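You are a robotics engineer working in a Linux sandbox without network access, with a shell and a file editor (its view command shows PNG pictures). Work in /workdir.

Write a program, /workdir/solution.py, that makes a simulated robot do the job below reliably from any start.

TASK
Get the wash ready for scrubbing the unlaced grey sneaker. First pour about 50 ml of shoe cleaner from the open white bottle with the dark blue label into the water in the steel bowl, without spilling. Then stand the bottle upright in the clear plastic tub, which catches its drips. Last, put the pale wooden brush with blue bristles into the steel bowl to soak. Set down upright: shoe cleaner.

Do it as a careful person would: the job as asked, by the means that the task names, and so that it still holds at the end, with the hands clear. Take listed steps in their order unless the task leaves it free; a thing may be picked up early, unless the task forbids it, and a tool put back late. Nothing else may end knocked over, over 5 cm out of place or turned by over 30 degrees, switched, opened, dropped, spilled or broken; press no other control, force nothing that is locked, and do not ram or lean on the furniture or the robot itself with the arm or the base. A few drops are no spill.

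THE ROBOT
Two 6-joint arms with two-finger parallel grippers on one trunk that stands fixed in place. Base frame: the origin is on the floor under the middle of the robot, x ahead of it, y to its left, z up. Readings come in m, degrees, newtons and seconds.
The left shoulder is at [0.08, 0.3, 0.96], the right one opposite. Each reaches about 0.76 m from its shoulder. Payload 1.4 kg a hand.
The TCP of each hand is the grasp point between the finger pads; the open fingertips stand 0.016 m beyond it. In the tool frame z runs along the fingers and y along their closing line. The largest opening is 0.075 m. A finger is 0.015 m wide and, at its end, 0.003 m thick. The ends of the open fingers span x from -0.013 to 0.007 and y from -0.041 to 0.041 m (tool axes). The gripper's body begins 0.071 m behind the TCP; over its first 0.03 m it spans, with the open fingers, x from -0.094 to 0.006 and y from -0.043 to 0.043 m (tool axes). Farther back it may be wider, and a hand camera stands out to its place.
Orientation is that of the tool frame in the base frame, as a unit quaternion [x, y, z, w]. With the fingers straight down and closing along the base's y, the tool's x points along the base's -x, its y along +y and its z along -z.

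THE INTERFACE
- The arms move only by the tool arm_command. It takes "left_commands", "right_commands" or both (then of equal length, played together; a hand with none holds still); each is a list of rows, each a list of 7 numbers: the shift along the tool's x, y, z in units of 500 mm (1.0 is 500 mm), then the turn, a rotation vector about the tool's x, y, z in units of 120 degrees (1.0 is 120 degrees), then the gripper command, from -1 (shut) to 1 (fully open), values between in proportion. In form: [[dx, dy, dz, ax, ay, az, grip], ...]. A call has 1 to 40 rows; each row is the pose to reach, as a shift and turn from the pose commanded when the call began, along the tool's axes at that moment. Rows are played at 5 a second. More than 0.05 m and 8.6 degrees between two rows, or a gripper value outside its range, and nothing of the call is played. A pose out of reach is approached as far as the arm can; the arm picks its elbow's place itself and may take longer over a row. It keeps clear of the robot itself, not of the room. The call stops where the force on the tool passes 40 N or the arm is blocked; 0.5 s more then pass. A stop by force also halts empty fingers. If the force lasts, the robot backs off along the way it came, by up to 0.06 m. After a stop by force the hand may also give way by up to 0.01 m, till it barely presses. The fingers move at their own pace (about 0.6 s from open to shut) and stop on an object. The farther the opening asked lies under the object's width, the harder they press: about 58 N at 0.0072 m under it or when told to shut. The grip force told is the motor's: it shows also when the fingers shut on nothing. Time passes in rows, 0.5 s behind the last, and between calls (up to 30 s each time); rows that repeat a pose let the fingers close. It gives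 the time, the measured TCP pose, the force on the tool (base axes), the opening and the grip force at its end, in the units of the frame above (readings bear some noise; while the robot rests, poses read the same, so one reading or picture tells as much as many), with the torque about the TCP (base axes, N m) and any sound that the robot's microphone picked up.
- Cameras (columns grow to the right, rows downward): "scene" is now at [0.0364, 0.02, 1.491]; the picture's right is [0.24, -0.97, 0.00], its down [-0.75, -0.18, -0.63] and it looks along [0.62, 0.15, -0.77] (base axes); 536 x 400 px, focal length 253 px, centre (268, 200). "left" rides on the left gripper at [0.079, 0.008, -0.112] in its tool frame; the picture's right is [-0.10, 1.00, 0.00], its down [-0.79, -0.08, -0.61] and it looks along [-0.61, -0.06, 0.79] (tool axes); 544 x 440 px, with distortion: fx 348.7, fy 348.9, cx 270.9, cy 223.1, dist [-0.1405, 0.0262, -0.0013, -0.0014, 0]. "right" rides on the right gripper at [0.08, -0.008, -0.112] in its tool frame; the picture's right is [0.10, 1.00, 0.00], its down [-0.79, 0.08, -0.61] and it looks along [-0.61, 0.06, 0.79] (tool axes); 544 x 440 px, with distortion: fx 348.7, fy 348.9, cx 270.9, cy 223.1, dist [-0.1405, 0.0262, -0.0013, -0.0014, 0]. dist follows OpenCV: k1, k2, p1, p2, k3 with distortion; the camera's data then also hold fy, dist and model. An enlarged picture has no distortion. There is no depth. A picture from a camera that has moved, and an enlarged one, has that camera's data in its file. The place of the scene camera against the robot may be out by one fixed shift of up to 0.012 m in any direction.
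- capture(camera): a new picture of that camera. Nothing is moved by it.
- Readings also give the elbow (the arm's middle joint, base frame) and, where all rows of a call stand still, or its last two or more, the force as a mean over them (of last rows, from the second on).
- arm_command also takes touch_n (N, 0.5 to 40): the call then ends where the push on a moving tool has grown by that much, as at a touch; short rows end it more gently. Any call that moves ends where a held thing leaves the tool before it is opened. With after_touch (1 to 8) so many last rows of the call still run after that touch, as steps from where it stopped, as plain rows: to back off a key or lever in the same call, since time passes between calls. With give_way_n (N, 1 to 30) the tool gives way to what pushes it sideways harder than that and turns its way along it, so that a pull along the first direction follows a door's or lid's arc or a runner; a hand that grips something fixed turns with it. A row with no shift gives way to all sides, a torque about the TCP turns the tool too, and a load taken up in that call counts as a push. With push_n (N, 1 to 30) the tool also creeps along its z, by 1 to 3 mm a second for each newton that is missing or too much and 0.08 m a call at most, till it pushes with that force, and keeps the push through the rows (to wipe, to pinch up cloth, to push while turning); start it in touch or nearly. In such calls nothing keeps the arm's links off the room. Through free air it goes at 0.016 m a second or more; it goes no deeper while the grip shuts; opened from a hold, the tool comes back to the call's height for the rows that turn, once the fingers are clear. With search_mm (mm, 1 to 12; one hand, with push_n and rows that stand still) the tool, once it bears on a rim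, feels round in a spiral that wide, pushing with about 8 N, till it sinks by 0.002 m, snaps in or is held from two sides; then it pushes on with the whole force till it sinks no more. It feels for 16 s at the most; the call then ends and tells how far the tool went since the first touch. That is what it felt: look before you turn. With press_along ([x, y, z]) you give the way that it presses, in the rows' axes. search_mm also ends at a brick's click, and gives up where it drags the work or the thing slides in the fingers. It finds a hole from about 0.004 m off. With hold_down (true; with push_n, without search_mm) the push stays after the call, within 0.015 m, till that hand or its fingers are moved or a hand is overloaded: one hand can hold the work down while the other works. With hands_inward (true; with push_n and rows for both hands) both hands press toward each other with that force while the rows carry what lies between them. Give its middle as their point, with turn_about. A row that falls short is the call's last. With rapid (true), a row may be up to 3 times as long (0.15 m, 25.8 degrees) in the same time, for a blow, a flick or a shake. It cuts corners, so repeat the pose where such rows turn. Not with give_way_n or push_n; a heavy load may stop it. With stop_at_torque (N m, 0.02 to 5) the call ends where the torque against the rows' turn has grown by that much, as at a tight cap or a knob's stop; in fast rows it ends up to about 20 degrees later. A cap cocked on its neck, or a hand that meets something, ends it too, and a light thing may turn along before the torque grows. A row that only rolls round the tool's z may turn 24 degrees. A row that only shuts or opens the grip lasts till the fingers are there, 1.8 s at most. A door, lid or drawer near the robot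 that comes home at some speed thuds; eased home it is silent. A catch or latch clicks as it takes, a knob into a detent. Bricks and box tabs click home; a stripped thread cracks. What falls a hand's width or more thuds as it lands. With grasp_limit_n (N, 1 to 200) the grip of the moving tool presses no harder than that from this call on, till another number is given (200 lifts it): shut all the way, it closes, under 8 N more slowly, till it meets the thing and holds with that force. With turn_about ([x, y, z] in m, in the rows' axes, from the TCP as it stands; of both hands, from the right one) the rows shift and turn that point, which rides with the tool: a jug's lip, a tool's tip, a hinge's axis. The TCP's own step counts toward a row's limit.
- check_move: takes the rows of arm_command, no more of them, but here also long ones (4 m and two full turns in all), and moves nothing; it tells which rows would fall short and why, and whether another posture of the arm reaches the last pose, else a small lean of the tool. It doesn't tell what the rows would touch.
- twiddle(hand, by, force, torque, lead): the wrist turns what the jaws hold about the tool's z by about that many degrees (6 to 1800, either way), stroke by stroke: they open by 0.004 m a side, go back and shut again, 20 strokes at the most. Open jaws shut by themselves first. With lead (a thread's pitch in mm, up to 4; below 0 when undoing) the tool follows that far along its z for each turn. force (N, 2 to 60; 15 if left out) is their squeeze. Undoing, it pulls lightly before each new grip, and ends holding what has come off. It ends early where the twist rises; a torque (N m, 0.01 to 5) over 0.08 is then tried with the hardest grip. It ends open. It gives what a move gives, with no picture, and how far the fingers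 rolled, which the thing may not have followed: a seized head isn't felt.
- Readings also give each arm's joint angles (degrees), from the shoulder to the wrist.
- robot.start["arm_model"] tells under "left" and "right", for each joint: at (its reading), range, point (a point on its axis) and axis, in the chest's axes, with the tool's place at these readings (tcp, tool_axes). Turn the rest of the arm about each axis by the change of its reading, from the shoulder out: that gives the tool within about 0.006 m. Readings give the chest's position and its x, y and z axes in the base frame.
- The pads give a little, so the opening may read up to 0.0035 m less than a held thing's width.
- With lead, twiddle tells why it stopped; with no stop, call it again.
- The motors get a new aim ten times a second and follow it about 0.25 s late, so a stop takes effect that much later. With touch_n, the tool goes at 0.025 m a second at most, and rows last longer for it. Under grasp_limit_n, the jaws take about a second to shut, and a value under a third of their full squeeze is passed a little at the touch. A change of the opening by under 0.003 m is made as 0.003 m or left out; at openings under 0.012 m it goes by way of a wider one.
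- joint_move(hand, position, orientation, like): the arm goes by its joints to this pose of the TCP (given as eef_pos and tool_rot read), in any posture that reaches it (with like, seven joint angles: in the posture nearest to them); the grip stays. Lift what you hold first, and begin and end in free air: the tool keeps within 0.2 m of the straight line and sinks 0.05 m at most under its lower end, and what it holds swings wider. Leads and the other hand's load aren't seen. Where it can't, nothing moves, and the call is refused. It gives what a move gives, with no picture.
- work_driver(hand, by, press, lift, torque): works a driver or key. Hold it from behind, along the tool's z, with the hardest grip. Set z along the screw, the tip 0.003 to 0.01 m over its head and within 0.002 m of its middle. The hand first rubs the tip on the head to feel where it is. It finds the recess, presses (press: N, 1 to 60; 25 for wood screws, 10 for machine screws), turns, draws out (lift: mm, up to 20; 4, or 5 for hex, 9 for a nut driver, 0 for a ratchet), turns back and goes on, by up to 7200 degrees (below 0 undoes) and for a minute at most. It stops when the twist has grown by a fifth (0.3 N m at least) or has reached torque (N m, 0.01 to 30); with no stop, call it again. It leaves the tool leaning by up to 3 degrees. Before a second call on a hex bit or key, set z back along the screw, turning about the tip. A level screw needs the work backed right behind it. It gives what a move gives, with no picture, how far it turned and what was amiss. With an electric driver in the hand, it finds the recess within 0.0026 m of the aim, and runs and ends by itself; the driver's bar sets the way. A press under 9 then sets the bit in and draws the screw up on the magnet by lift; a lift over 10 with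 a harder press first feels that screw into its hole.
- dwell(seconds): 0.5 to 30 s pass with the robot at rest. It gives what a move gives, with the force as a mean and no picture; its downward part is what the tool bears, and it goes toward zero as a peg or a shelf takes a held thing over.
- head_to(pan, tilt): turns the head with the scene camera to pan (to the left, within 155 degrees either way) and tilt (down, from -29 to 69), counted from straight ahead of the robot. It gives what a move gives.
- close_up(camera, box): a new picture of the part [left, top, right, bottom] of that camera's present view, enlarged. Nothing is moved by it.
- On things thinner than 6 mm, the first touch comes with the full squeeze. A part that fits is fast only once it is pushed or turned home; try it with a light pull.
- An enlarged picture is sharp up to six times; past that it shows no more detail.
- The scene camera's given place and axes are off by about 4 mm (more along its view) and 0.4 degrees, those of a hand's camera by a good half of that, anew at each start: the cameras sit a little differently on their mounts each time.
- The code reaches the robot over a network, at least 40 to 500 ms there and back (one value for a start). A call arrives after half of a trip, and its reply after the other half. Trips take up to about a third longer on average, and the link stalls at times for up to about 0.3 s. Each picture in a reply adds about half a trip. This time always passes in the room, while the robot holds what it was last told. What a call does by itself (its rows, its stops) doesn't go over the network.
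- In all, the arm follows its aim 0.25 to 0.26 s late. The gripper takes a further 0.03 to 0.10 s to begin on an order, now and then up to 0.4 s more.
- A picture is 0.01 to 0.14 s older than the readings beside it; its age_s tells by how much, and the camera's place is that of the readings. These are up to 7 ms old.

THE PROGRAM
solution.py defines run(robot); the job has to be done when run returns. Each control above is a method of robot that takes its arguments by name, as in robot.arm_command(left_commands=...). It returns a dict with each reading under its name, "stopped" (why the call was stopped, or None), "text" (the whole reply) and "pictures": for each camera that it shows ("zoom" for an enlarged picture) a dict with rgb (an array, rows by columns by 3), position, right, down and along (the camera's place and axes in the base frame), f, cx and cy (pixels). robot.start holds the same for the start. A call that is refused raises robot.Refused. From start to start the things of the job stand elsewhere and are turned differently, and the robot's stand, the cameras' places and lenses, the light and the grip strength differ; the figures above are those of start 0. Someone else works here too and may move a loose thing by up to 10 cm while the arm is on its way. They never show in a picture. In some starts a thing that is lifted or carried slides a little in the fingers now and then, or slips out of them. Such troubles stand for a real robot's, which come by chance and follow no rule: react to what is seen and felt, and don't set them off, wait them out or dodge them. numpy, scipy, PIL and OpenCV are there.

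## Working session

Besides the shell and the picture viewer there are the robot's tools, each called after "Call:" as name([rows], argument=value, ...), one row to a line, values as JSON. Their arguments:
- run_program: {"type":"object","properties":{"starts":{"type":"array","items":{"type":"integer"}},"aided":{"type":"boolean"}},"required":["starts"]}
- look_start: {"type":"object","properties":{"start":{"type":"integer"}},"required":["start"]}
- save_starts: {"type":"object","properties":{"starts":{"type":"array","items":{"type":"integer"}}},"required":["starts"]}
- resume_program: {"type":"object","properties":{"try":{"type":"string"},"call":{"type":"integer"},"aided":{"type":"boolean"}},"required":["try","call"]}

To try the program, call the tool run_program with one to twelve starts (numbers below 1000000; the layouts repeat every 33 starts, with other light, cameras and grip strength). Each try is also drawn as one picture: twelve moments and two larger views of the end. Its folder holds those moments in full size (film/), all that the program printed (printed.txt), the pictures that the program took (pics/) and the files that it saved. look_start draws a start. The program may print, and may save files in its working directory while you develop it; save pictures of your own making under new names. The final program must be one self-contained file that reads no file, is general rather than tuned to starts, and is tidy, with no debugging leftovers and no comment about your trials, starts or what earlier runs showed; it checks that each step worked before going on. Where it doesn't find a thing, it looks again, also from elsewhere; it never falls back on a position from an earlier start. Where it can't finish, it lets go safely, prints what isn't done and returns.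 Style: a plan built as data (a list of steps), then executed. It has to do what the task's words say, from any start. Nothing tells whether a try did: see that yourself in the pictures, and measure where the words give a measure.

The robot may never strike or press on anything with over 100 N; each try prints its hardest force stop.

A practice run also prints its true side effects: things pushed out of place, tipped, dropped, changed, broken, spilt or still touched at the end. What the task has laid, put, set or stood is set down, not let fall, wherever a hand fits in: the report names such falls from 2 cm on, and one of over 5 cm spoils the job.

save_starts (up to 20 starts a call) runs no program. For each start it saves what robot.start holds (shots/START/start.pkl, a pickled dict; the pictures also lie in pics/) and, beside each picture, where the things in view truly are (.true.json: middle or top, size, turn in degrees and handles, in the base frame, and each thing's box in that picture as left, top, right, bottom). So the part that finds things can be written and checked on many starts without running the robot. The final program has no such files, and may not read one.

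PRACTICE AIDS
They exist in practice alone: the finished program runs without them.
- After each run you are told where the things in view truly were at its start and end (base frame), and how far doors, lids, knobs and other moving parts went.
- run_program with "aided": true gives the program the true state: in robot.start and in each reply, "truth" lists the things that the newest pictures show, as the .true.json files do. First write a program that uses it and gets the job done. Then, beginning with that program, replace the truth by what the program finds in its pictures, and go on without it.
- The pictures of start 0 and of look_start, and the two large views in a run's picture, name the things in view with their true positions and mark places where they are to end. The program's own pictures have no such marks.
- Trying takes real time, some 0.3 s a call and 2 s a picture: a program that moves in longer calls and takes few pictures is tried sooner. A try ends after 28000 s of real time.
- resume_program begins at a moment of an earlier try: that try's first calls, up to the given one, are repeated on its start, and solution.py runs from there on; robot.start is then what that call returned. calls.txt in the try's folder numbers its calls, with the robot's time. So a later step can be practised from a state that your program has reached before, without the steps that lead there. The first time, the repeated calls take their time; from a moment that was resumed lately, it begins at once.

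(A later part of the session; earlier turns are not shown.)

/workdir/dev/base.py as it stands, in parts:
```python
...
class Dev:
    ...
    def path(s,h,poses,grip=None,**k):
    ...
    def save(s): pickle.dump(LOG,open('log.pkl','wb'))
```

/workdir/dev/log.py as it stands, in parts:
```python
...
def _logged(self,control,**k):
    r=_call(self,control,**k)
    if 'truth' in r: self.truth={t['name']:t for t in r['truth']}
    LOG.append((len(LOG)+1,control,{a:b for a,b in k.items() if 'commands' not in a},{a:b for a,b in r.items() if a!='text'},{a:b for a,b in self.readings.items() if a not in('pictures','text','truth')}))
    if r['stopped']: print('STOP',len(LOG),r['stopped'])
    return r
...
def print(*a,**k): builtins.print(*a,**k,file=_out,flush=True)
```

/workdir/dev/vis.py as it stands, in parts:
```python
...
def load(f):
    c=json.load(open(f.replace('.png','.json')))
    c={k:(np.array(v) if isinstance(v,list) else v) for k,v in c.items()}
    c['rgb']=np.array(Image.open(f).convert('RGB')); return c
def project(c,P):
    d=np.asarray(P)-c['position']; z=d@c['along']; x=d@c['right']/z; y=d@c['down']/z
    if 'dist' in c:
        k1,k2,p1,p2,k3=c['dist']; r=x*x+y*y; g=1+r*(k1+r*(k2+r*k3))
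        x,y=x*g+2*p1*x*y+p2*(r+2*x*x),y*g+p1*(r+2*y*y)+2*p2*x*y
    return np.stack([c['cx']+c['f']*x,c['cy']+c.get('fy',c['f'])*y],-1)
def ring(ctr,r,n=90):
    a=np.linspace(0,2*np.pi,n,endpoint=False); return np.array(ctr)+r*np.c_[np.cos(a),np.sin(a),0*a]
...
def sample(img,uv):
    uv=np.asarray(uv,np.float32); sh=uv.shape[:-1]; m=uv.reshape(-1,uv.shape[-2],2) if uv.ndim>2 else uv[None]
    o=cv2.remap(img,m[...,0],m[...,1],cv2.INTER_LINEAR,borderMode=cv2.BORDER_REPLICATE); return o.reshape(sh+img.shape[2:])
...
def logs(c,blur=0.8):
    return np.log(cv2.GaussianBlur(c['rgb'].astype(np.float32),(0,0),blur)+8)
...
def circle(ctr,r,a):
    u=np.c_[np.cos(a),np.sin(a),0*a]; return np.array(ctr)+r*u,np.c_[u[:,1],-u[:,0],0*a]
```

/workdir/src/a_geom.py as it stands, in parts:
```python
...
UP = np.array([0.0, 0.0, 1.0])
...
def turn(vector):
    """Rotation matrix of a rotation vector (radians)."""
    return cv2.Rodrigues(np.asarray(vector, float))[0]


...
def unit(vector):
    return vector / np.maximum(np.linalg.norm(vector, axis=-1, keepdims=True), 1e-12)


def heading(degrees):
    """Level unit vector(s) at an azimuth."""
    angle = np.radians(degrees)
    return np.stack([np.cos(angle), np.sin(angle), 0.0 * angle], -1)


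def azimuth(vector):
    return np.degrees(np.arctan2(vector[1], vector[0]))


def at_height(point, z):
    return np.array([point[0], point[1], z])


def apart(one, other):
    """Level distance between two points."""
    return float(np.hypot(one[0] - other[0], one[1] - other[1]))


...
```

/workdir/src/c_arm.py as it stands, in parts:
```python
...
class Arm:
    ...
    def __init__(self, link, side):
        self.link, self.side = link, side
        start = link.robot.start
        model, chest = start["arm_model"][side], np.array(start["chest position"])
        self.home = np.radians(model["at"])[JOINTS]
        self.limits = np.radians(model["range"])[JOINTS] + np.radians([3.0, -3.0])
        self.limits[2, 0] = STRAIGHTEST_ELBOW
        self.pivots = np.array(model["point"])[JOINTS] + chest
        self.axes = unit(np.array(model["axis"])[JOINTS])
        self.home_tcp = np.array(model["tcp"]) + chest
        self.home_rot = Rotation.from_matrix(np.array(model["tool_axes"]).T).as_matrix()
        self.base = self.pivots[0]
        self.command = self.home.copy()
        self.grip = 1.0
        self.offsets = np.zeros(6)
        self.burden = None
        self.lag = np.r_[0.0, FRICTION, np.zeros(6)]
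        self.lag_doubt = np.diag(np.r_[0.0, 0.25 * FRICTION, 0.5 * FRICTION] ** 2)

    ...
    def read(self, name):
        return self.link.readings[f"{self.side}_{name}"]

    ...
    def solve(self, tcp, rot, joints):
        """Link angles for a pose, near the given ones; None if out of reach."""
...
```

View /workdir/pics/a.png

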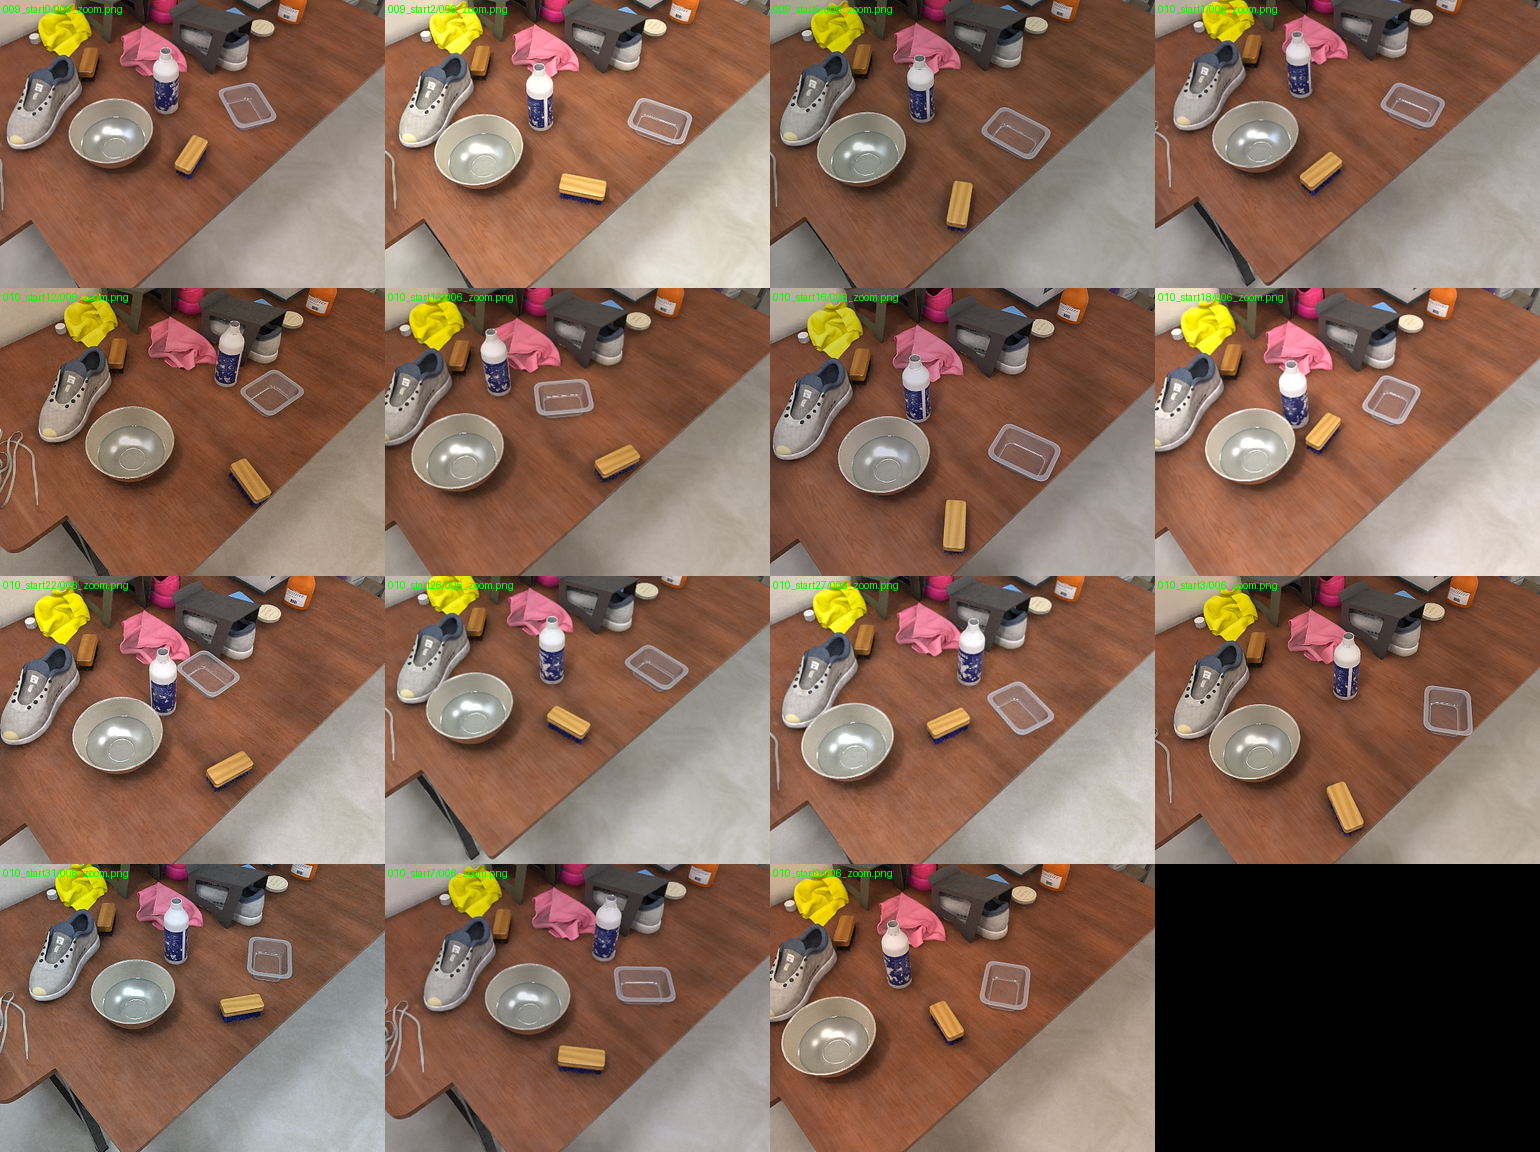

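```bash
cd /workdir; cat > dev/data.py <<'E'
import pickle,glob,numpy as np
np.set_printoptions(precision=3,suppress=True,linewidth=200)
NAMES=dict(bottle='shoe cleaner bottle',bowl='steel bowl',tub='plastic tub',brush='wooden block brush',shoe='unlaced sneaker')
def runs(pat):
    for d in sorted(glob.glob('/workdir/runs/'+pat),key=lambda d:(d.split('_start')[0],int(d.split('start')[-1]))):
        try: s,L=pickle.load(open(d+'/log.pkl','rb'))
        except FileNotFoundError: continue
        yield int(d.split('start')[-1]),s,L
def truth(r):
    t={x['name']:x for x in r.get('truth',[])}
    return {k:t[n] for k,n in NAMES.items() if n in t}
E
python3 - <<'E'
import sys; sys.path.insert(0,'dev')
from data import *; from vis import *
for i,s,L in runs('0[01][90]*'):
    T=truth(L[3][3]); moved={}
    for n,c,a,r,rd in L:
        for k,t in truth(r).items():
            if k in T and np.linalg.norm(np.subtract(t['centre'],T[k]['centre']))>0.003: moved.setdefault(k,(n,np.subtract(t['centre'],T[k]['centre'])))
    c=L[4][3]['pictures']['zoom']; c={k:np.array(v) if isinstance(v,list) else v for k,v in c.items()}
    lg=logs(c); ch=np.dstack([lg[...,0]-lg[...,1],lg[...,1]-lg[...,2],lg[...,1]])
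    def at(P): return np.median(sample(ch,project(c,np.array(P))),0).round(2)
    B=np.array(T['bottle']['centre']); br=np.array(T['brush']['centre']); W=np.array(T['bowl']['centre'])
    print(i,'table',at(ring([*W[:2],0.75],0.17)),'label',at(ring([*B[:2],0.79],0.012)),'white',at(ring([*B[:2],0.865],0.008)),'brush',at(ring([*br[:2],0.794],0.008)),'bowl',at(ring([*W[:2],0.835],0.07)),moved)
print([t['name'] for t in L[3][3]['truth']])
E
```

```text
0 table [0.43 0.27 4.58] label [ 0.08 -0.45  4.04] white [0.07 0.02 5.28] brush [0.3  0.57 5.07] bowl [0.07 0.09 5.06] {}
2 table [0.4  0.29 4.76] label [ 0.01 -0.47  4.3 ] white [0.03 0.03 5.5 ] brush [0.21 0.54 5.35] bowl [0.05 0.11 5.26] {}
5 table [0.39 0.27 4.44] label [ 0.   -0.52  3.96] white [0.02 0.01 5.17] brush [0.24 0.57 5.06] bowl [0.01 0.1  4.95] {}
1 table [0.42 0.27 4.56] label [ 0.02 -0.48  4.14] white [ 0.04 -0.02  5.43] brush [0.27 0.58 5.11] bowl [0.05 0.09 5.07] {}
3 table [0.44 0.3  4.56] label [ 0.09 -0.45  4.05] white [0.06 0.03 5.37] brush [0.29 0.6  5.1 ] bowl [0.07 0.11 5.04] {}
7 table [0.4  0.24 4.52] label [ 0.03 -0.64  3.86] white [ 0.05 -0.03  5.21] brush [0.26 0.53 5.08] bowl [0.04 0.06 4.99] {}
9 table [0.46 0.3  4.5 ] label [ 0.13 -0.4   4.06] white [0.12 0.07 5.22] brush [0.34 0.66 5.05] bowl [0.1  0.15 5.02] {}
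12 table [0.48 0.36 4.44] label [ 0.09 -0.34  4.18] white [0.06 0.05 5.33] brush [0.33 0.67 4.92] bowl [0.1  0.16 4.96] {}
13 table [0.42 0.29 4.52] label [ 0.05 -0.42  4.1 ] white [0.07 0.04 5.23] brush [0.29 0.61 5.04] bowl [0.05 0.12 5.02] {}
16 table [0.42 0.25 4.53] label [-0.01 -0.53  4.04] white [ 0.04 -0.02  5.24] brush [0.25 0.53 5.06] bowl [0.06 0.07 4.98] {}
18 table [0.41 0.26 4.75] label [ 0.01 -0.54  4.1 ] white [-0.   -0.    5.57] brush [0.28 0.59 5.23] bowl [0.06 0.09 5.26] {}
22 table [0.39 0.24 4.66] label [-0.01 -0.71  3.78] white [ 0.04 -0.01  5.34] brush [0.27 0.57 5.11] bowl [0.02 0.09 5.1 ] {}
26 table [0.38 0.26 4.66] label [ 0.02 -0.35  4.4 ] white [0.02 0.   5.38] brush [0.23 0.56 5.21] bowl [0.02 0.08 5.13] {}
27 table [0.38 0.24 4.62] label [ 0.03 -0.31  4.51] white [ 0.01 -0.01  5.53] brush [0.25 0.58 5.22] bowl [0.04 0.08 5.19] {}
31 table [0.34 0.22 4.62] label [-0.07 -0.59  4.1 ] white [-0.03 -0.05  5.3 ] brush [0.2  0.53 5.14] bowl [-0.03  0.04  5.09] {}
['shoe cleaner bottle', 'steel bowl', 'plastic tub', 'wooden block brush', 'shoelace']
```

```bash
cd /workdir; cat > src/b_vision.py <<'E'


# ---------------------------------------------------------------- pictures

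TABLE = 0.75
PALE, BLUE, LIGHT = np.eye(3)


def ramp(values, low, high):
    return np.clip((values - low) / (high - low), 0.0, 1.0)


class Picture:
    """A picture with its camera, as three shades: paleness (not red), blueness and light."""

    def __init__(self, data, raised=0.0):
        self.eye = np.array(data["position"]) + raised * UP
        self.axes = unit(np.array([data["right"], data["down"], data["along"]]))
        self.focal = np.array([data["f"], data.get("fy", data["f"])])
        self.centre = np.array([data["cx"], data["cy"]])
        self.dist = data.get("dist", [0.0] * 5)
        smooth = cv2.GaussianBlur(np.asarray(data["rgb"], np.float32), (0, 0), 0.8)
        red, green, blue = cv2.split(np.log(smooth + 8.0))
        self.shades = cv2.merge([green - red, blue - green, green])
        wood = (np.abs(red - green - 0.42) < 0.18) & (np.abs(green - blue - 0.28) < 0.2)
        self.shades -= np.median(self.shades[wood], 0) if wood.any() else np.float32([-0.42, -0.28, 4.6])

    def project(self, points):
        x, y, z = np.moveaxis((points - self.eye) @ self.axes.T, -1, 0)
        x, y = np.clip([x, y] / np.maximum(z, 1e-3), -3.0, 3.0)
        k1, k2, p1, p2, _ = self.dist
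        r = x * x + y * y
        grown = 1.0 + r * (k1 + r * k2)
        bent = [x * grown + 2 * p1 * x * y + p2 * (r + 2 * x * x), y * grown + p1 * (r + 2 * y * y) + 2 * p2 * x * y]
        return np.stack(bent, -1) * self.focal + self.centre

    def shows(self, pixels):
        return ((pixels > 2) & (pixels < np.array(self.shades.shape[1::-1]) - 3)).all(-1)

    def sample(self, pixels):
        return cv2.remap(self.shades, np.float32(pixels), None, cv2.INTER_LINEAR, borderMode=cv2.BORDER_REPLICATE)

    def normals(self, edges):
        """Pixels of edge points, and the normals there toward the richer side."""
        pixels = self.project(edges)
        along = unit(pixels[:, 1] - pixels[:, 0])
        return pixels[:, 0], np.c_[along[:, 1], -along[:, 0]]


def curve(points, mix, kept=slice(None)):
    """Edge points along a line that has more of a mix of shades on its left.

    Each row holds a point, a point just farther along the line, and the mix.
    """
    further = points + 1e-4 * unit(np.gradient(points, axis=0))
    return np.stack([points, further, np.broadcast_to(mix, points.shape)], 1)[kept]


def arc(radius, height, middle, half, count):
    return radius * heading(np.linspace(middle - half, middle + half, count)) + height * UP


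def rounded_box(length, width, corner, height):
    """Anticlockwise outline of a rectangle with round corners, in even steps."""
    corners = [heading(np.linspace(0, 90, 8) + 90 * i) * corner
               + [x * (length / 2 - corner), y * (width / 2 - corner), height]
               for i, (x, y) in enumerate([(1, 1), (-1, 1), (-1, -1), (1, -1)])]
    line = np.vstack(corners + [corners[0][:1]])
    run = np.r_[0.0, np.cumsum(np.linalg.norm(np.diff(line, axis=0), axis=1))]
    return np.stack([np.interp(np.linspace(0, run[-1], 70, endpoint=False), run, axis) for axis in line.T], 1)


def fit_edges(picture, placed, mixes, doubt, reaches, floor=0.025):
    """Find the parameters that lay a model's edges on those of the picture.

    placed(x) gives the edge points for parameters x, whose prior is 0 with covariance doubt.
    Returns x, its covariance, and for each point whether it is in view and whether it fits.
    """
    root = np.linalg.cholesky(doubt)
    state = np.zeros(len(root))
    for reach in reaches:
        pixels, normals = picture.normals(placed(root @ state))
        steps = np.arange(-reach - 1.0, reach + 1.01, 0.5)
        profile = (picture.sample(pixels[:, None] + steps[:, None] * normals[:, None]) * mixes[:, None]).sum(-1)
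        rise, steps = profile[:, 4:] - profile[:, :-4], steps[2:-2]
        best = np.argmax(rise[:, 1:-1] * (1.0 - 0.4 * (steps[1:-1] / reach) ** 2), 1) + 1
        before, peak, after = (rise[np.arange(len(best)), best + k] for k in (-1, 0, 1))
        offset = steps[best] + 0.25 * np.clip((before - after) / np.minimum(before - 2 * peak + after, -1e-9), -1, 1)
        seen = picture.shows(pixels)
        found = seen & (peak > floor) & (peak >= np.maximum(before, after))
        slopes = np.stack([((picture.project(placed(root @ (state + nudge))[:, 0]) - pixels) * normals).sum(1) / 0.01
                           for nudge in 0.01 * np.eye(len(state))], 1)
        change = np.zeros(len(state))
        for scale in np.geomspace(reach, max(1.0, reach / 5.0), 6):
            weights = found / (1.0 + ((offset - slopes @ change) / scale) ** 2) ** 2 / 6.0
            information = slopes.T @ (weights[:, None] * slopes) + np.eye(len(state))
            change = np.linalg.solve(information, slopes.T @ (weights * offset) - state)
        state += change
    fits = found & (np.abs(offset - slopes @ change) < 1.5)
    return root @ state, root @ np.linalg.solve(information, root.T), seen, fits


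# ---------------------------------------------------------------- the things

CELL = 0.003
GRID = np.stack(np.meshgrid(np.arange(0.2, 1.0, CELL), np.arange(-0.52, 0.45, CELL), [TABLE], indexing="ij"), -1)[:, :, 0]
PATCH = np.stack(np.meshgrid(*[np.arange(-40, 41) * CELL] * 2, indexing="ij"), -1)


def from_above(picture, height):
    """The three shades over the table's grid, for what lies at this height above it."""
    pixels = picture.project(GRID + height * UP)
    return cv2.split(picture.sample(pixels) * np.float32(picture.shows(pixels))[..., None])


def mean_over(values, region):
    """Mean of a map over a region of PATCH round each cell."""
    return cv2.filter2D(np.float32(values), -1, np.float32(region / region.sum()))


def box_distance(points, yaw, length, width):
    """Level distance of points from the outline of a rectangle about the origin; below 0 inside."""
    beyond = np.abs(points[..., :2] @ heading(np.array([yaw, yaw + 90.0]))[:, :2].T) - [length / 2, width / 2]
    return np.linalg.norm(np.maximum(beyond, 0.0), axis=-1) + np.minimum(beyond.max(-1), 0.0)


class Thing:
    """Something of known shape on the table. foot is the middle of its underside."""

    name, height, span, yaws = "", 0.0, 0.0, [0.0]

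    def __init__(self):
        self.foot, self.yaw = None, 0.0

    def outline(self, eye):
        """Edges in the thing's own frame, as seen from a point of that frame."""
        raise NotImplementedError

    def likeness(self, picture):
        """For each of yaws, how much each cell of the grid looks like the thing."""
        raise NotImplementedError

    def edges(self, eye, foot, rot):
        """Edge points about the foot in base axes, and their mixes."""
        edges = self.outline(rot.T @ (eye - foot))
        return edges[:, :2] @ rot.T, edges[:, 2]

    def candidates(self, picture, count=3):
        scores = np.array(self.likeness(picture))
        for _ in range(count):
            yaw, *cell = np.unravel_index(np.argmax(scores), scores.shape)
            foot = GRID[tuple(cell)]
            yield foot, self.yaws[yaw]
            scores[:, np.linalg.norm(GRID - foot, axis=-1) < 0.04] = -1.0

    def fit(self, picture, foot, yaw):
        """Foot and yaw refined on a picture, and the share of the edges that agree."""
        for reaches in ((24, 12), (6, 3)):
            edges, mixes = self.edges(picture.eye, foot, turn(np.radians(yaw) * UP))
            doubt = np.diag([0.01, 0.01, 0.001, 0.15 if len(self.yaws) > 1 else 1e-6]) ** 2
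            x, _, _, fits = fit_edges(picture, lambda x: edges @ turn(x[3] * UP).T + foot + x[:3], mixes, doubt, reaches)
            foot, yaw = at_height(foot + x[:3], foot[2]), yaw + np.degrees(x[3])
        return foot, yaw, fits.mean()


class Bottle(Thing):
    name, height, span = "shoe cleaner bottle", 0.188, 0.24
    radius, neck_radius, label = 0.031, 0.0125, (0.016, 0.115)
    profile = np.array([[0.008, 0.031], [0.133, 0.031], [0.140, 0.029], [0.150, 0.024], [0.160, 0.0175]])

    def outline(self, eye):
        towards, distance = azimuth(eye), np.hypot(*eye[:2])
        white, navy = 0.7 * PALE + 0.3 * LIGHT, 0.5 * (PALE + BLUE)
        heights = np.r_[np.linspace(0.02, 0.11, 22), np.linspace(0.12, 0.156, 10)]
        radii = np.interp(heights, *self.profile.T)
        grazing = (radii - np.gradient(radii, heights) * (heights - eye[2])) / distance
        flank = np.degrees(np.arccos(np.clip(grazing, -0.8, 0.8)))
        mix = np.where(heights[:, None] < self.label[1], navy, white)
        parts = [curve(arc(self.radius, self.label[1], towards, 62, 24), 0.5 * (LIGHT - BLUE)),
                 curve(arc(self.radius, self.label[0], towards, 62, 20), 0.5 * (BLUE - LIGHT))]
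        for side in (1, -1):
            body = radii[:, None] * heading(towards + side * flank) + heights[:, None] * UP
            neck = self.neck_radius * heading(towards + side * 88.0) + np.linspace(0.174, 0.185, 4)[:, None] * UP
            parts += [curve(body, side * mix, np.abs(grazing) < 0.8), curve(neck, side * white)]
        return np.vstack(parts)

    def likeness(self, picture):
        reach = np.linalg.norm(PATCH, axis=-1)
        pale, blue, _ = np.moveaxis([from_above(picture, height) for height in (0.02, 0.04, 0.06)], 1, 0)
        navy = (ramp(blue, 0.4, 0.65) * ramp(pale, 0.15, 0.3)).mean(0)
        pale, _, light = np.moveaxis([from_above(picture, height) for height in (0.11, 0.13)], 1, 0)
        white = (ramp(pale, 0.15, 0.3) * ramp(light, 0.1, 0.5)).mean(0)
        return [mean_over(navy, reach < 0.028) * mean_over(white, reach < 0.022)]


class Bowl(Thing):
    name, height, span, radius = "steel bowl", 0.085, 0.22, 0.095

    def outline(self, eye):
        return curve(arc(self.radius, self.height, 0.0, 178.0, 90), PALE)

    def likeness(self, picture):
        reach = np.linalg.norm(PATCH, axis=-1)
        pale, _, light = from_above(picture, self.height)
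        grey = ramp(pale, 0.15, 0.3) * ramp(light, -0.2, 0.1)
        return [mean_over(grey, np.abs(reach - 0.075) < 0.016) - mean_over(grey, np.abs(reach - 0.106) < 0.008)]


class Tub(Thing):
    name, height, span, yaws = "plastic tub", 0.041, 0.2, np.arange(0.0, 180.0, 10.0)
    length, width, flange = 0.141, 0.111, 0.01

    def outline(self, eye):
        mix = 0.7 * PALE + 0.3 * LIGHT
        inner = rounded_box(self.length - 2 * self.flange, self.width - 2 * self.flange, 0.012, self.height)
        return np.vstack([curve(rounded_box(self.length, self.width, 0.022, self.height), mix), curve(inner, -mix)])

    def likeness(self, picture):
        pale = ramp(from_above(picture, self.height)[0], 0.0, 0.3)
        scores = []
        for yaw in self.yaws:
            out = box_distance(PATCH, yaw, self.length - 0.04, self.width - 0.04) - 0.02
            flange, outside, inside = (mean_over(pale, np.abs(out - at) < 0.005) for at in (-0.005, 0.009, -0.02))
            scores.append(flange - np.maximum(outside, inside))
        return scores


class Brush(Thing):
    name, height, span, yaws = "brush", 0.044, 0.17, np.arange(0.0, 180.0, 10.0)
    length, width, block = 0.098, 0.041, 0.018

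    def outline(self, eye):
        top = rounded_box(self.length, self.width, 0.008, self.height - 0.001)
        facing = (np.cross(np.gradient(top, axis=0), UP) * (eye - top)).sum(1) > 0.0
        mix = 0.5 * (LIGHT - BLUE)
        return np.vstack([curve(top, mix, ~facing), curve(top - (self.block - 0.002) * UP, mix, facing)])

    def likeness(self, picture):
        pale, blue, light = from_above(picture, self.height - 0.004)
        wood = ramp(-blue, 0.1, 0.22) * ramp(light, 0.15, 0.4) * ramp(-pale, -0.36, -0.28)
        _, blue, light = from_above(picture, 0.005)
        bristles = mean_over(ramp(blue, 0.5, 0.8) * ramp(-light, 0.0, 0.4), np.linalg.norm(PATCH, axis=-1) < 0.06)
        outs = [box_distance(PATCH, yaw, self.length, self.width) for yaw in self.yaws]
        return [(mean_over(wood, out < 0.0) - mean_over(wood, np.abs(out - 0.014) < 0.008))
                * (0.3 + 0.7 * ramp(bristles, 0.0, 0.02)) for out in outs]
E
cat > dev/lib.py <<'E'
import sys; sys.path.insert(0,'/workdir/dev')
from data import *
import glob as _g
exec(''.join(open(f).read() for f in sorted(_g.glob('/workdir/src/[a-y]_*.py'))))
from PIL import Image
def overlay(data,pic,edges,fits=None,S=1):
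    im=cv2.resize(np.array(data['rgb']),None,fx=S,fy=S,interpolation=cv2.INTER_CUBIC)
    uv=pic.project(edges[:,0])
    for j,(u,v) in enumerate(uv):
        if abs(u)<3000 and abs(v)<3000: cv2.circle(im,(int(round((u+.5)*S-.5)),int(round((v+.5)*S-.5))),1,(0,255,0) if fits is None or fits[j] else (255,0,0),-1)
    return im
def sheet(ims,cols,scale=1.0,out='/workdir/pics/a.png'):
    ims=[cv2.resize(i,None,fx=scale,fy=scale,interpolation=cv2.INTER_AREA) for i in ims]
    h=max(i.shape[0] for i in ims); w=max(i.shape[1] for i in ims); W=np.zeros((h*((len(ims)+cols-1)//cols),w*cols,3),np.uint8)
    for j,i in enumerate(ims): W[j//cols*h:j//cols*h+i.shape[0],j%cols*w:j%cols*w+i.shape[1]]=i
    Image.fromarray(W).save(out)
E
cat > dev/v1.py <<'E'
from lib import *
ims=[]
for i,s,L in runs('0[01][90]*'):
    T=truth(L[3][3]); wide=Picture(L[4][3]['pictures']['zoom']); line=f'{i:3d}'
    for j,(k,C) in enumerate(dict(bottle=Bottle,bowl=Bowl,tub=Tub,brush=Brush).items()):
        th=C(); t0=time.time(); sc=np.array(th.likeness(wide)); cand=list(th.candidates(wide)); 
        d=L[5+j][3]['pictures']['zoom']; p=Picture(d)
        f,y,sup=th.fit(p,*cand[0]); tc=np.array(T[k]['centre'])
        s2=sc.max(0)[np.linalg.norm(GRID-cand[0][0],axis=-1)>0.06].max()
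        line+=f' | {k} {sc.max():.2f}/{s2:.2f} c{1e3*apart(cand[0][0],f):3.0f} {((f-tc)[:2]*1e3).round(0)} {((y-T[k]["yaw"]+90)%180-90) if j>1 else 0:.0f} s{sup:.2f}'
        if i in (0,22):
            e,m=th.edges(p.eye,f,turn(np.radians(y)*UP)); ims.append(overlay(d,p,e+f))
    print(line)
sheet(ims,4,0.72)
E
cd dev; time python3 v1.py
```

```text
  0 | bottle 0.82/0.19 c  4 [ 4. 13.] 0 s0.72 | bowl 1.00/0.38 c  2 [ 5. 12.] 0 s0.90 | tub 0.35/0.16 c  3 [ 2. 14.] 0 s0.49 | brush 0.94/0.26 c  2 [ 3. 12.] 0 s0.81
  2 | bottle 0.69/0.17 c  3 [ 8. -7.] 0 s0.68 | bowl 0.90/0.41 c  1 [ 8. -6.] 0 s0.56 | tub 0.35/0.18 c  1 [ 4. -6.] 0 s0.51 | brush 0.83/0.24 c  1 [ 6. -6.] -0 s0.96
  5 | bottle 0.72/0.19 c  1 [17.  3.] 0 s0.52 | bowl 0.91/0.39 c  3 [12.  2.] 0 s0.37 | tub 0.39/0.18 c  3 [15.  1.] -0 s0.28 | brush 0.64/0.21 c  3 [13.  1.] 0 s0.80
  1 | bottle 0.84/0.17 c 14 [-6.  0.] 0 s0.54 | bowl 0.97/0.64 c  2 [-9. -0.] 0 s0.52 | tub 0.38/0.19 c  1 [-8. -2.] -1 s0.40 | brush 0.97/0.27 c  3 [-10.  -0.] -0 s0.96
  3 | bottle 0.71/0.20 c  4 [3. 6.] 0 s0.72 | bowl 0.90/0.46 c  2 [3. 5.] 0 s0.92 | tub 0.32/0.18 c  2 [3. 6.] -0 s0.64 | brush 0.44/0.13 c  2 [3. 5.] 0 s0.93
  7 | bottle 0.88/0.39 c  5 [14.  2.] 0 s0.47 | bowl 0.99/0.48 c  4 [11.  3.] 0 s0.50 | tub 0.42/0.21 c  1 [11.  3.] 1 s0.49 | brush 0.94/0.27 c  2 [10.  3.] 0 s0.90
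  9 | bottle 0.80/0.11 c 14 [13. 11.] 0 s0.43 | bowl 0.90/0.38 c  3 [10. 11.] 0 s0.44 | tub 0.37/0.18 c  1 [14.  8.] 0 s0.36 | brush 0.98/0.27 c  2 [11.  9.] 0 s0.74
 12 | bottle 0.87/0.24 c 14 [-10.  -2.] 0 s0.54 | bowl 0.99/0.53 c  2 [-9.  0.] 0 s0.83 | tub 0.35/0.20 c  2 [-13.  -1.] -0 s0.45 | brush 0.93/0.26 c  2 [-12.  -0.] -0 s0.86
 13 | bottle 0.82/0.14 c 15 [13. 11.] 0 s0.49 | bowl 0.96/0.38 c  3 [10. 10.] 0 s0.46 | tub 0.39/0.18 c  2 [9. 9.] 0 s0.44 | brush 0.97/0.28 c  3 [9. 9.] -0 s0.91
 16 | bottle 0.73/0.16 c  4 [11. -5.] 0 s0.47 | bowl 0.97/0.46 c  4 [ 8. -5.] 0 s0.43 | tub 0.35/0.19 c  1 [ 8. -6.] 1 s0.52 | brush 0.32/0.17 c  1 [ 7. -5.] -0 s0.89
 18 | bottle 0.76/0.11 c  2 [-4.  4.] 0 s0.70 | bowl 0.97/0.40 c  2 [-4.  3.] 0 s0.91 | tub 0.36/0.16 c  1 [-4.  4.] -0 s0.54 | brush 0.97/0.26 c  3 [-5.  3.] 0 s0.90
 22 | bottle 0.84/0.15 c  3 [19.  3.] 0 s0.58 | bowl 0.97/0.43 c  3 [15.  3.] 0 s0.40 | tub 0.37/0.23 c  1 [19.  3.] 0 s0.44 | brush 0.94/0.22 c  2 [14.  3.] 0 s0.93
 26 | bottle 0.72/0.12 c 18 [ 3. 12.] 0 s0.45 | bowl 0.84/0.51 c  2 [-2. 13.] 0 s0.30 | tub 0.34/0.21 c  2 [-1. 10.] 0 s0.34 | brush 0.96/0.27 c  2 [-3. 10.] 0 s0.66
 27 | bottle 0.68/0.13 c 21 [-2. -6.] 0 s0.59 | bowl 0.87/0.43 c  2 [-4. -7.] 0 s0.49 | tub 0.41/0.20 c  3 [-6. -6.] 0 s0.35 | brush 0.96/0.26 c  1 [-5. -7.] -0 s0.91
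 31 | bottle 0.81/0.17 c 14 [12.  4.] 0 s0.57 | bowl 1.00/0.42 c  3 [8. 4.] 0 s0.58 | tub 0.38/0.21 c  3 [9. 2.] 1 s0.46 | brush 0.93/0.25 c  3 [9. 3.] -0 s0.87
real	0m17.793s
user	0m17.418s
sys	0m0.353s
```

View /workdir/pics/a.png

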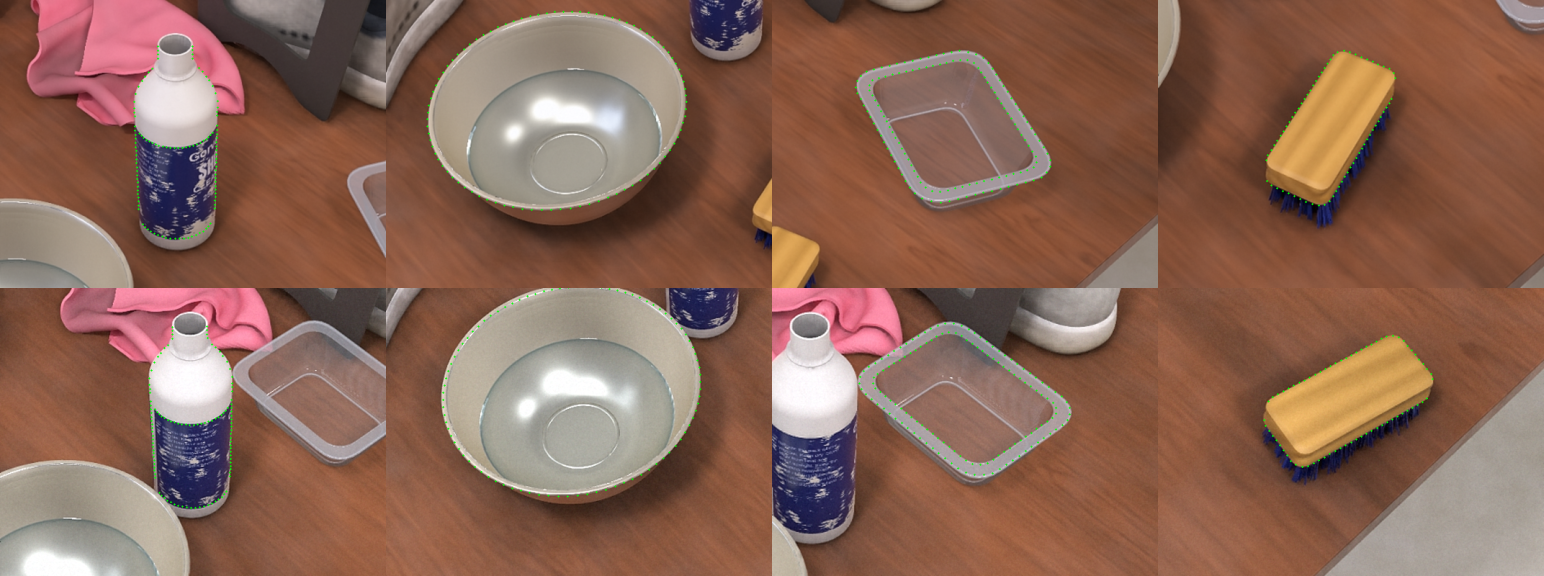

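```bash
cd /workdir/dev; cat > v2.py <<'E'
from lib import *
def genfit(p,make,x0,sig,reaches=(10,5,3)):
    x0=np.array(x0,float); e0=make(x0)
    x,C,seen,fits=fit_edges(p,lambda x: make(x0+x)[:,:2],e0[:,2],np.diag(sig)**2,reaches)
    return x0+x,fits
def put(e,x,y,yaw=0,z=0):
    e=e.copy(); e[:,:2]=e[:,:2]@turn(np.radians(yaw)*UP).T+[x,y,TABLE+z]; return e
res={k:[] for k in('bowl','tub','brush','bottle')}; ims=[]
for i,s,L in runs('0[01][90]*'):
    T=truth(L[3][3]); wide=Picture(L[4][3]['pictures']['zoom']); D={k:L[5+j][3]['pictures']['zoom'] for j,k in enumerate(('bottle','bowl','tub','brush'))}
    b=Bowl(); f,y,_=b.fit(Picture(D['bowl']),*next(b.candidates(wide)))
    x,fits=genfit(Picture(D['bowl']),lambda x: put(b.outline(0),x[0],x[1],0,x[2]),[*f[:2],0],[.02,.02,.02]); raised=-x[2]
    res['bowl'].append([raised*1e3,fits.mean(),*(x[:2]-T['bowl']['centre'][:2])*1e3]); off=x[:2]-T['bowl']['centre'][:2]
    P={k:Picture(d,raised) for k,d in D.items()}
    def tub(x):
        mix=0.7*PALE+0.3*LIGHT
        return put(np.vstack([curve(rounded_box(x[3],x[4],x[5],0.041),mix),curve(rounded_box(x[6],x[7],x[8],0.041),-mix)]),x[0],x[1],x[2])
    f,y,_=Tub().fit(P['tub'],*next(Tub().candidates(wide)))
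    x,fits=genfit(P['tub'],tub,[*f[:2],y,.141,.111,.022,.121,.091,.012],[.01,.01,5]+[.004]*6); res['tub'].append([*(x[:2]-T['tub']['centre'][:2]-off)*1e3,*x[3:]*1e3,fits.mean()])
    f,y,_=Brush().fit(P['brush'],*next(Brush().candidates(wide)))
    res['brush'].append([*(f[:2]-T['brush']['centre'][:2]-off)*1e3,_])
    f,y,_=Bottle().fit(P['bottle'],*next(Bottle().candidates(wide)))
    def bot(x):
        b=Bottle(); b.label=(x[2],x[3]); b.radius=x[4]; b.profile=Bottle.profile.copy(); b.profile[:2,1]=x[4]; b.profile[2:,1]=x[5:8]; b.neck_radius=x[8]
        e=b.outline(P['bottle'].eye-f); tw=azimuth(P['bottle'].eye-f)
        e=np.vstack([e,curve(arc(x[8],0.188,tw+180,80,14),0.7*PALE+0.3*LIGHT)])
        return put(e,x[0],x[1])
    x,fits=genfit(P['bottle'],bot,[*f[:2],.016,.115,.031,.029,.024,.0175,.0125],[.01,.01]+[.003]*7); res['bottle'].append([*(x[:2]-T['bottle']['centre'][:2]-off)*1e3,*x[2:]*1e3,fits.mean()])
    if i in (0,12,27): ims.append(overlay(D['bottle'],P['bottle'],bot(x),fits,2)[:,330:760])
for k,v in res.items(): print(k); print(np.array(v).round(1)) if k in('bowl','bottle') else 0; print(' med',np.median(v,0).round(2),'sd',np.std(v,0).round(2))
sheet(ims,3,0.9)
E
time python3 v2.py
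```

```text
bowl
[[  0.7   0.9   5.   12.4]
 [ -4.    0.8   6.   -7. ]
 [ -9.    0.9   7.4   0.3]
 [ -6.2   1.  -12.7  -1.7]
 [ -0.5   1.    2.9   5.1]
 [ -7.6   0.8   6.    2.3]
 [ -9.6   0.9   5.2   8.1]
 [ -2.6   0.9 -10.5  -0.3]
 [ -7.6   0.9   5.9   8.7]
 [ -7.5   0.8   4.3  -5.3]
 [ -2.4   0.9  -5.6   2.9]
 [ -9.2   0.7  10.7   1.6]
 [-14.9   0.8 -12.2  10. ]
 [ -5.2   0.8  -6.9  -7.6]
 [ -4.8   0.9   5.3   3.1]]
 med [-6.17  0.86  5.    2.35] sd [3.87 0.07 7.63 5.85]
tub
 med [ -1.91   1.57 141.48 111.85  22.24 118.78  88.72  16.32   0.92] sd [1.57 1.   0.79 0.42 0.36 0.42 0.63 0.23 0.03]
brush
 med [-1.05  0.76  0.81] sd [0.94 0.5  0.06]
bottle
[[ -1.9   0.8  16.7 116.9  31.3  30.1  24.4  17.2  12.4   0.8]
 [ -2.1  -0.7  16.8 116.5  31.1  30.1  24.3  17.5  12.1   0.8]
 [ -0.4   1.7  16.4 116.6  31.1  30.   24.4  17.4  12.4   0.8]
 [  3.2   0.9  18.9 112.9  31.4  28.4  21.9  17.2  12.7   0.6]
 [ -1.5   1.1  16.1 116.7  31.3  30.   24.5  17.5  12.5   0.8]
 [ -2.    0.9  17.3 116.8  31.3  30.   24.2  17.2  12.1   0.9]
 [  4.3   1.8  19.2 112.1  31.5  28.2  21.5  16.6  12.7   0.7]
 [ -3.5  -0.9  16.6 117.   31.4  30.   24.2  17.2  12.4   0.9]
 [ -2.    0.1  16.2 116.2  31.3  29.9  24.   17.2  12.1   0.8]
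 [ -1.1  -0.8  16.9 116.6  31.1  29.9  24.4  17.5  12.1   0.8]
 [ -1.2   0.2  16.9 116.7  31.2  30.1  24.3  17.8  12.4   0.7]
 [ -0.6   0.7  17.4 116.3  31.1  29.9  24.   17.3  11.8   0.8]
 [ 21.8   3.3  15.5 116.   32.2  29.1  23.5  17.5  12.3   0.4]
 [  2.5   1.3  18.7 112.9  31.4  28.6  22.1  16.3  12.7   0.6]
 [  0.2   0.2  16.  116.3  31.1  30.   24.1  17.3  11.9   0.8]]
 med [ -1.14   0.78  16.83 116.46  31.32  29.97  24.2   17.28  12.37   0.81] sd [5.93 1.07 1.07 1.6  0.27 0.65 0.98 0.36 0.28 0.12]
real	0m9.734s
user	0m9.762s
sys	0m0.152s
```

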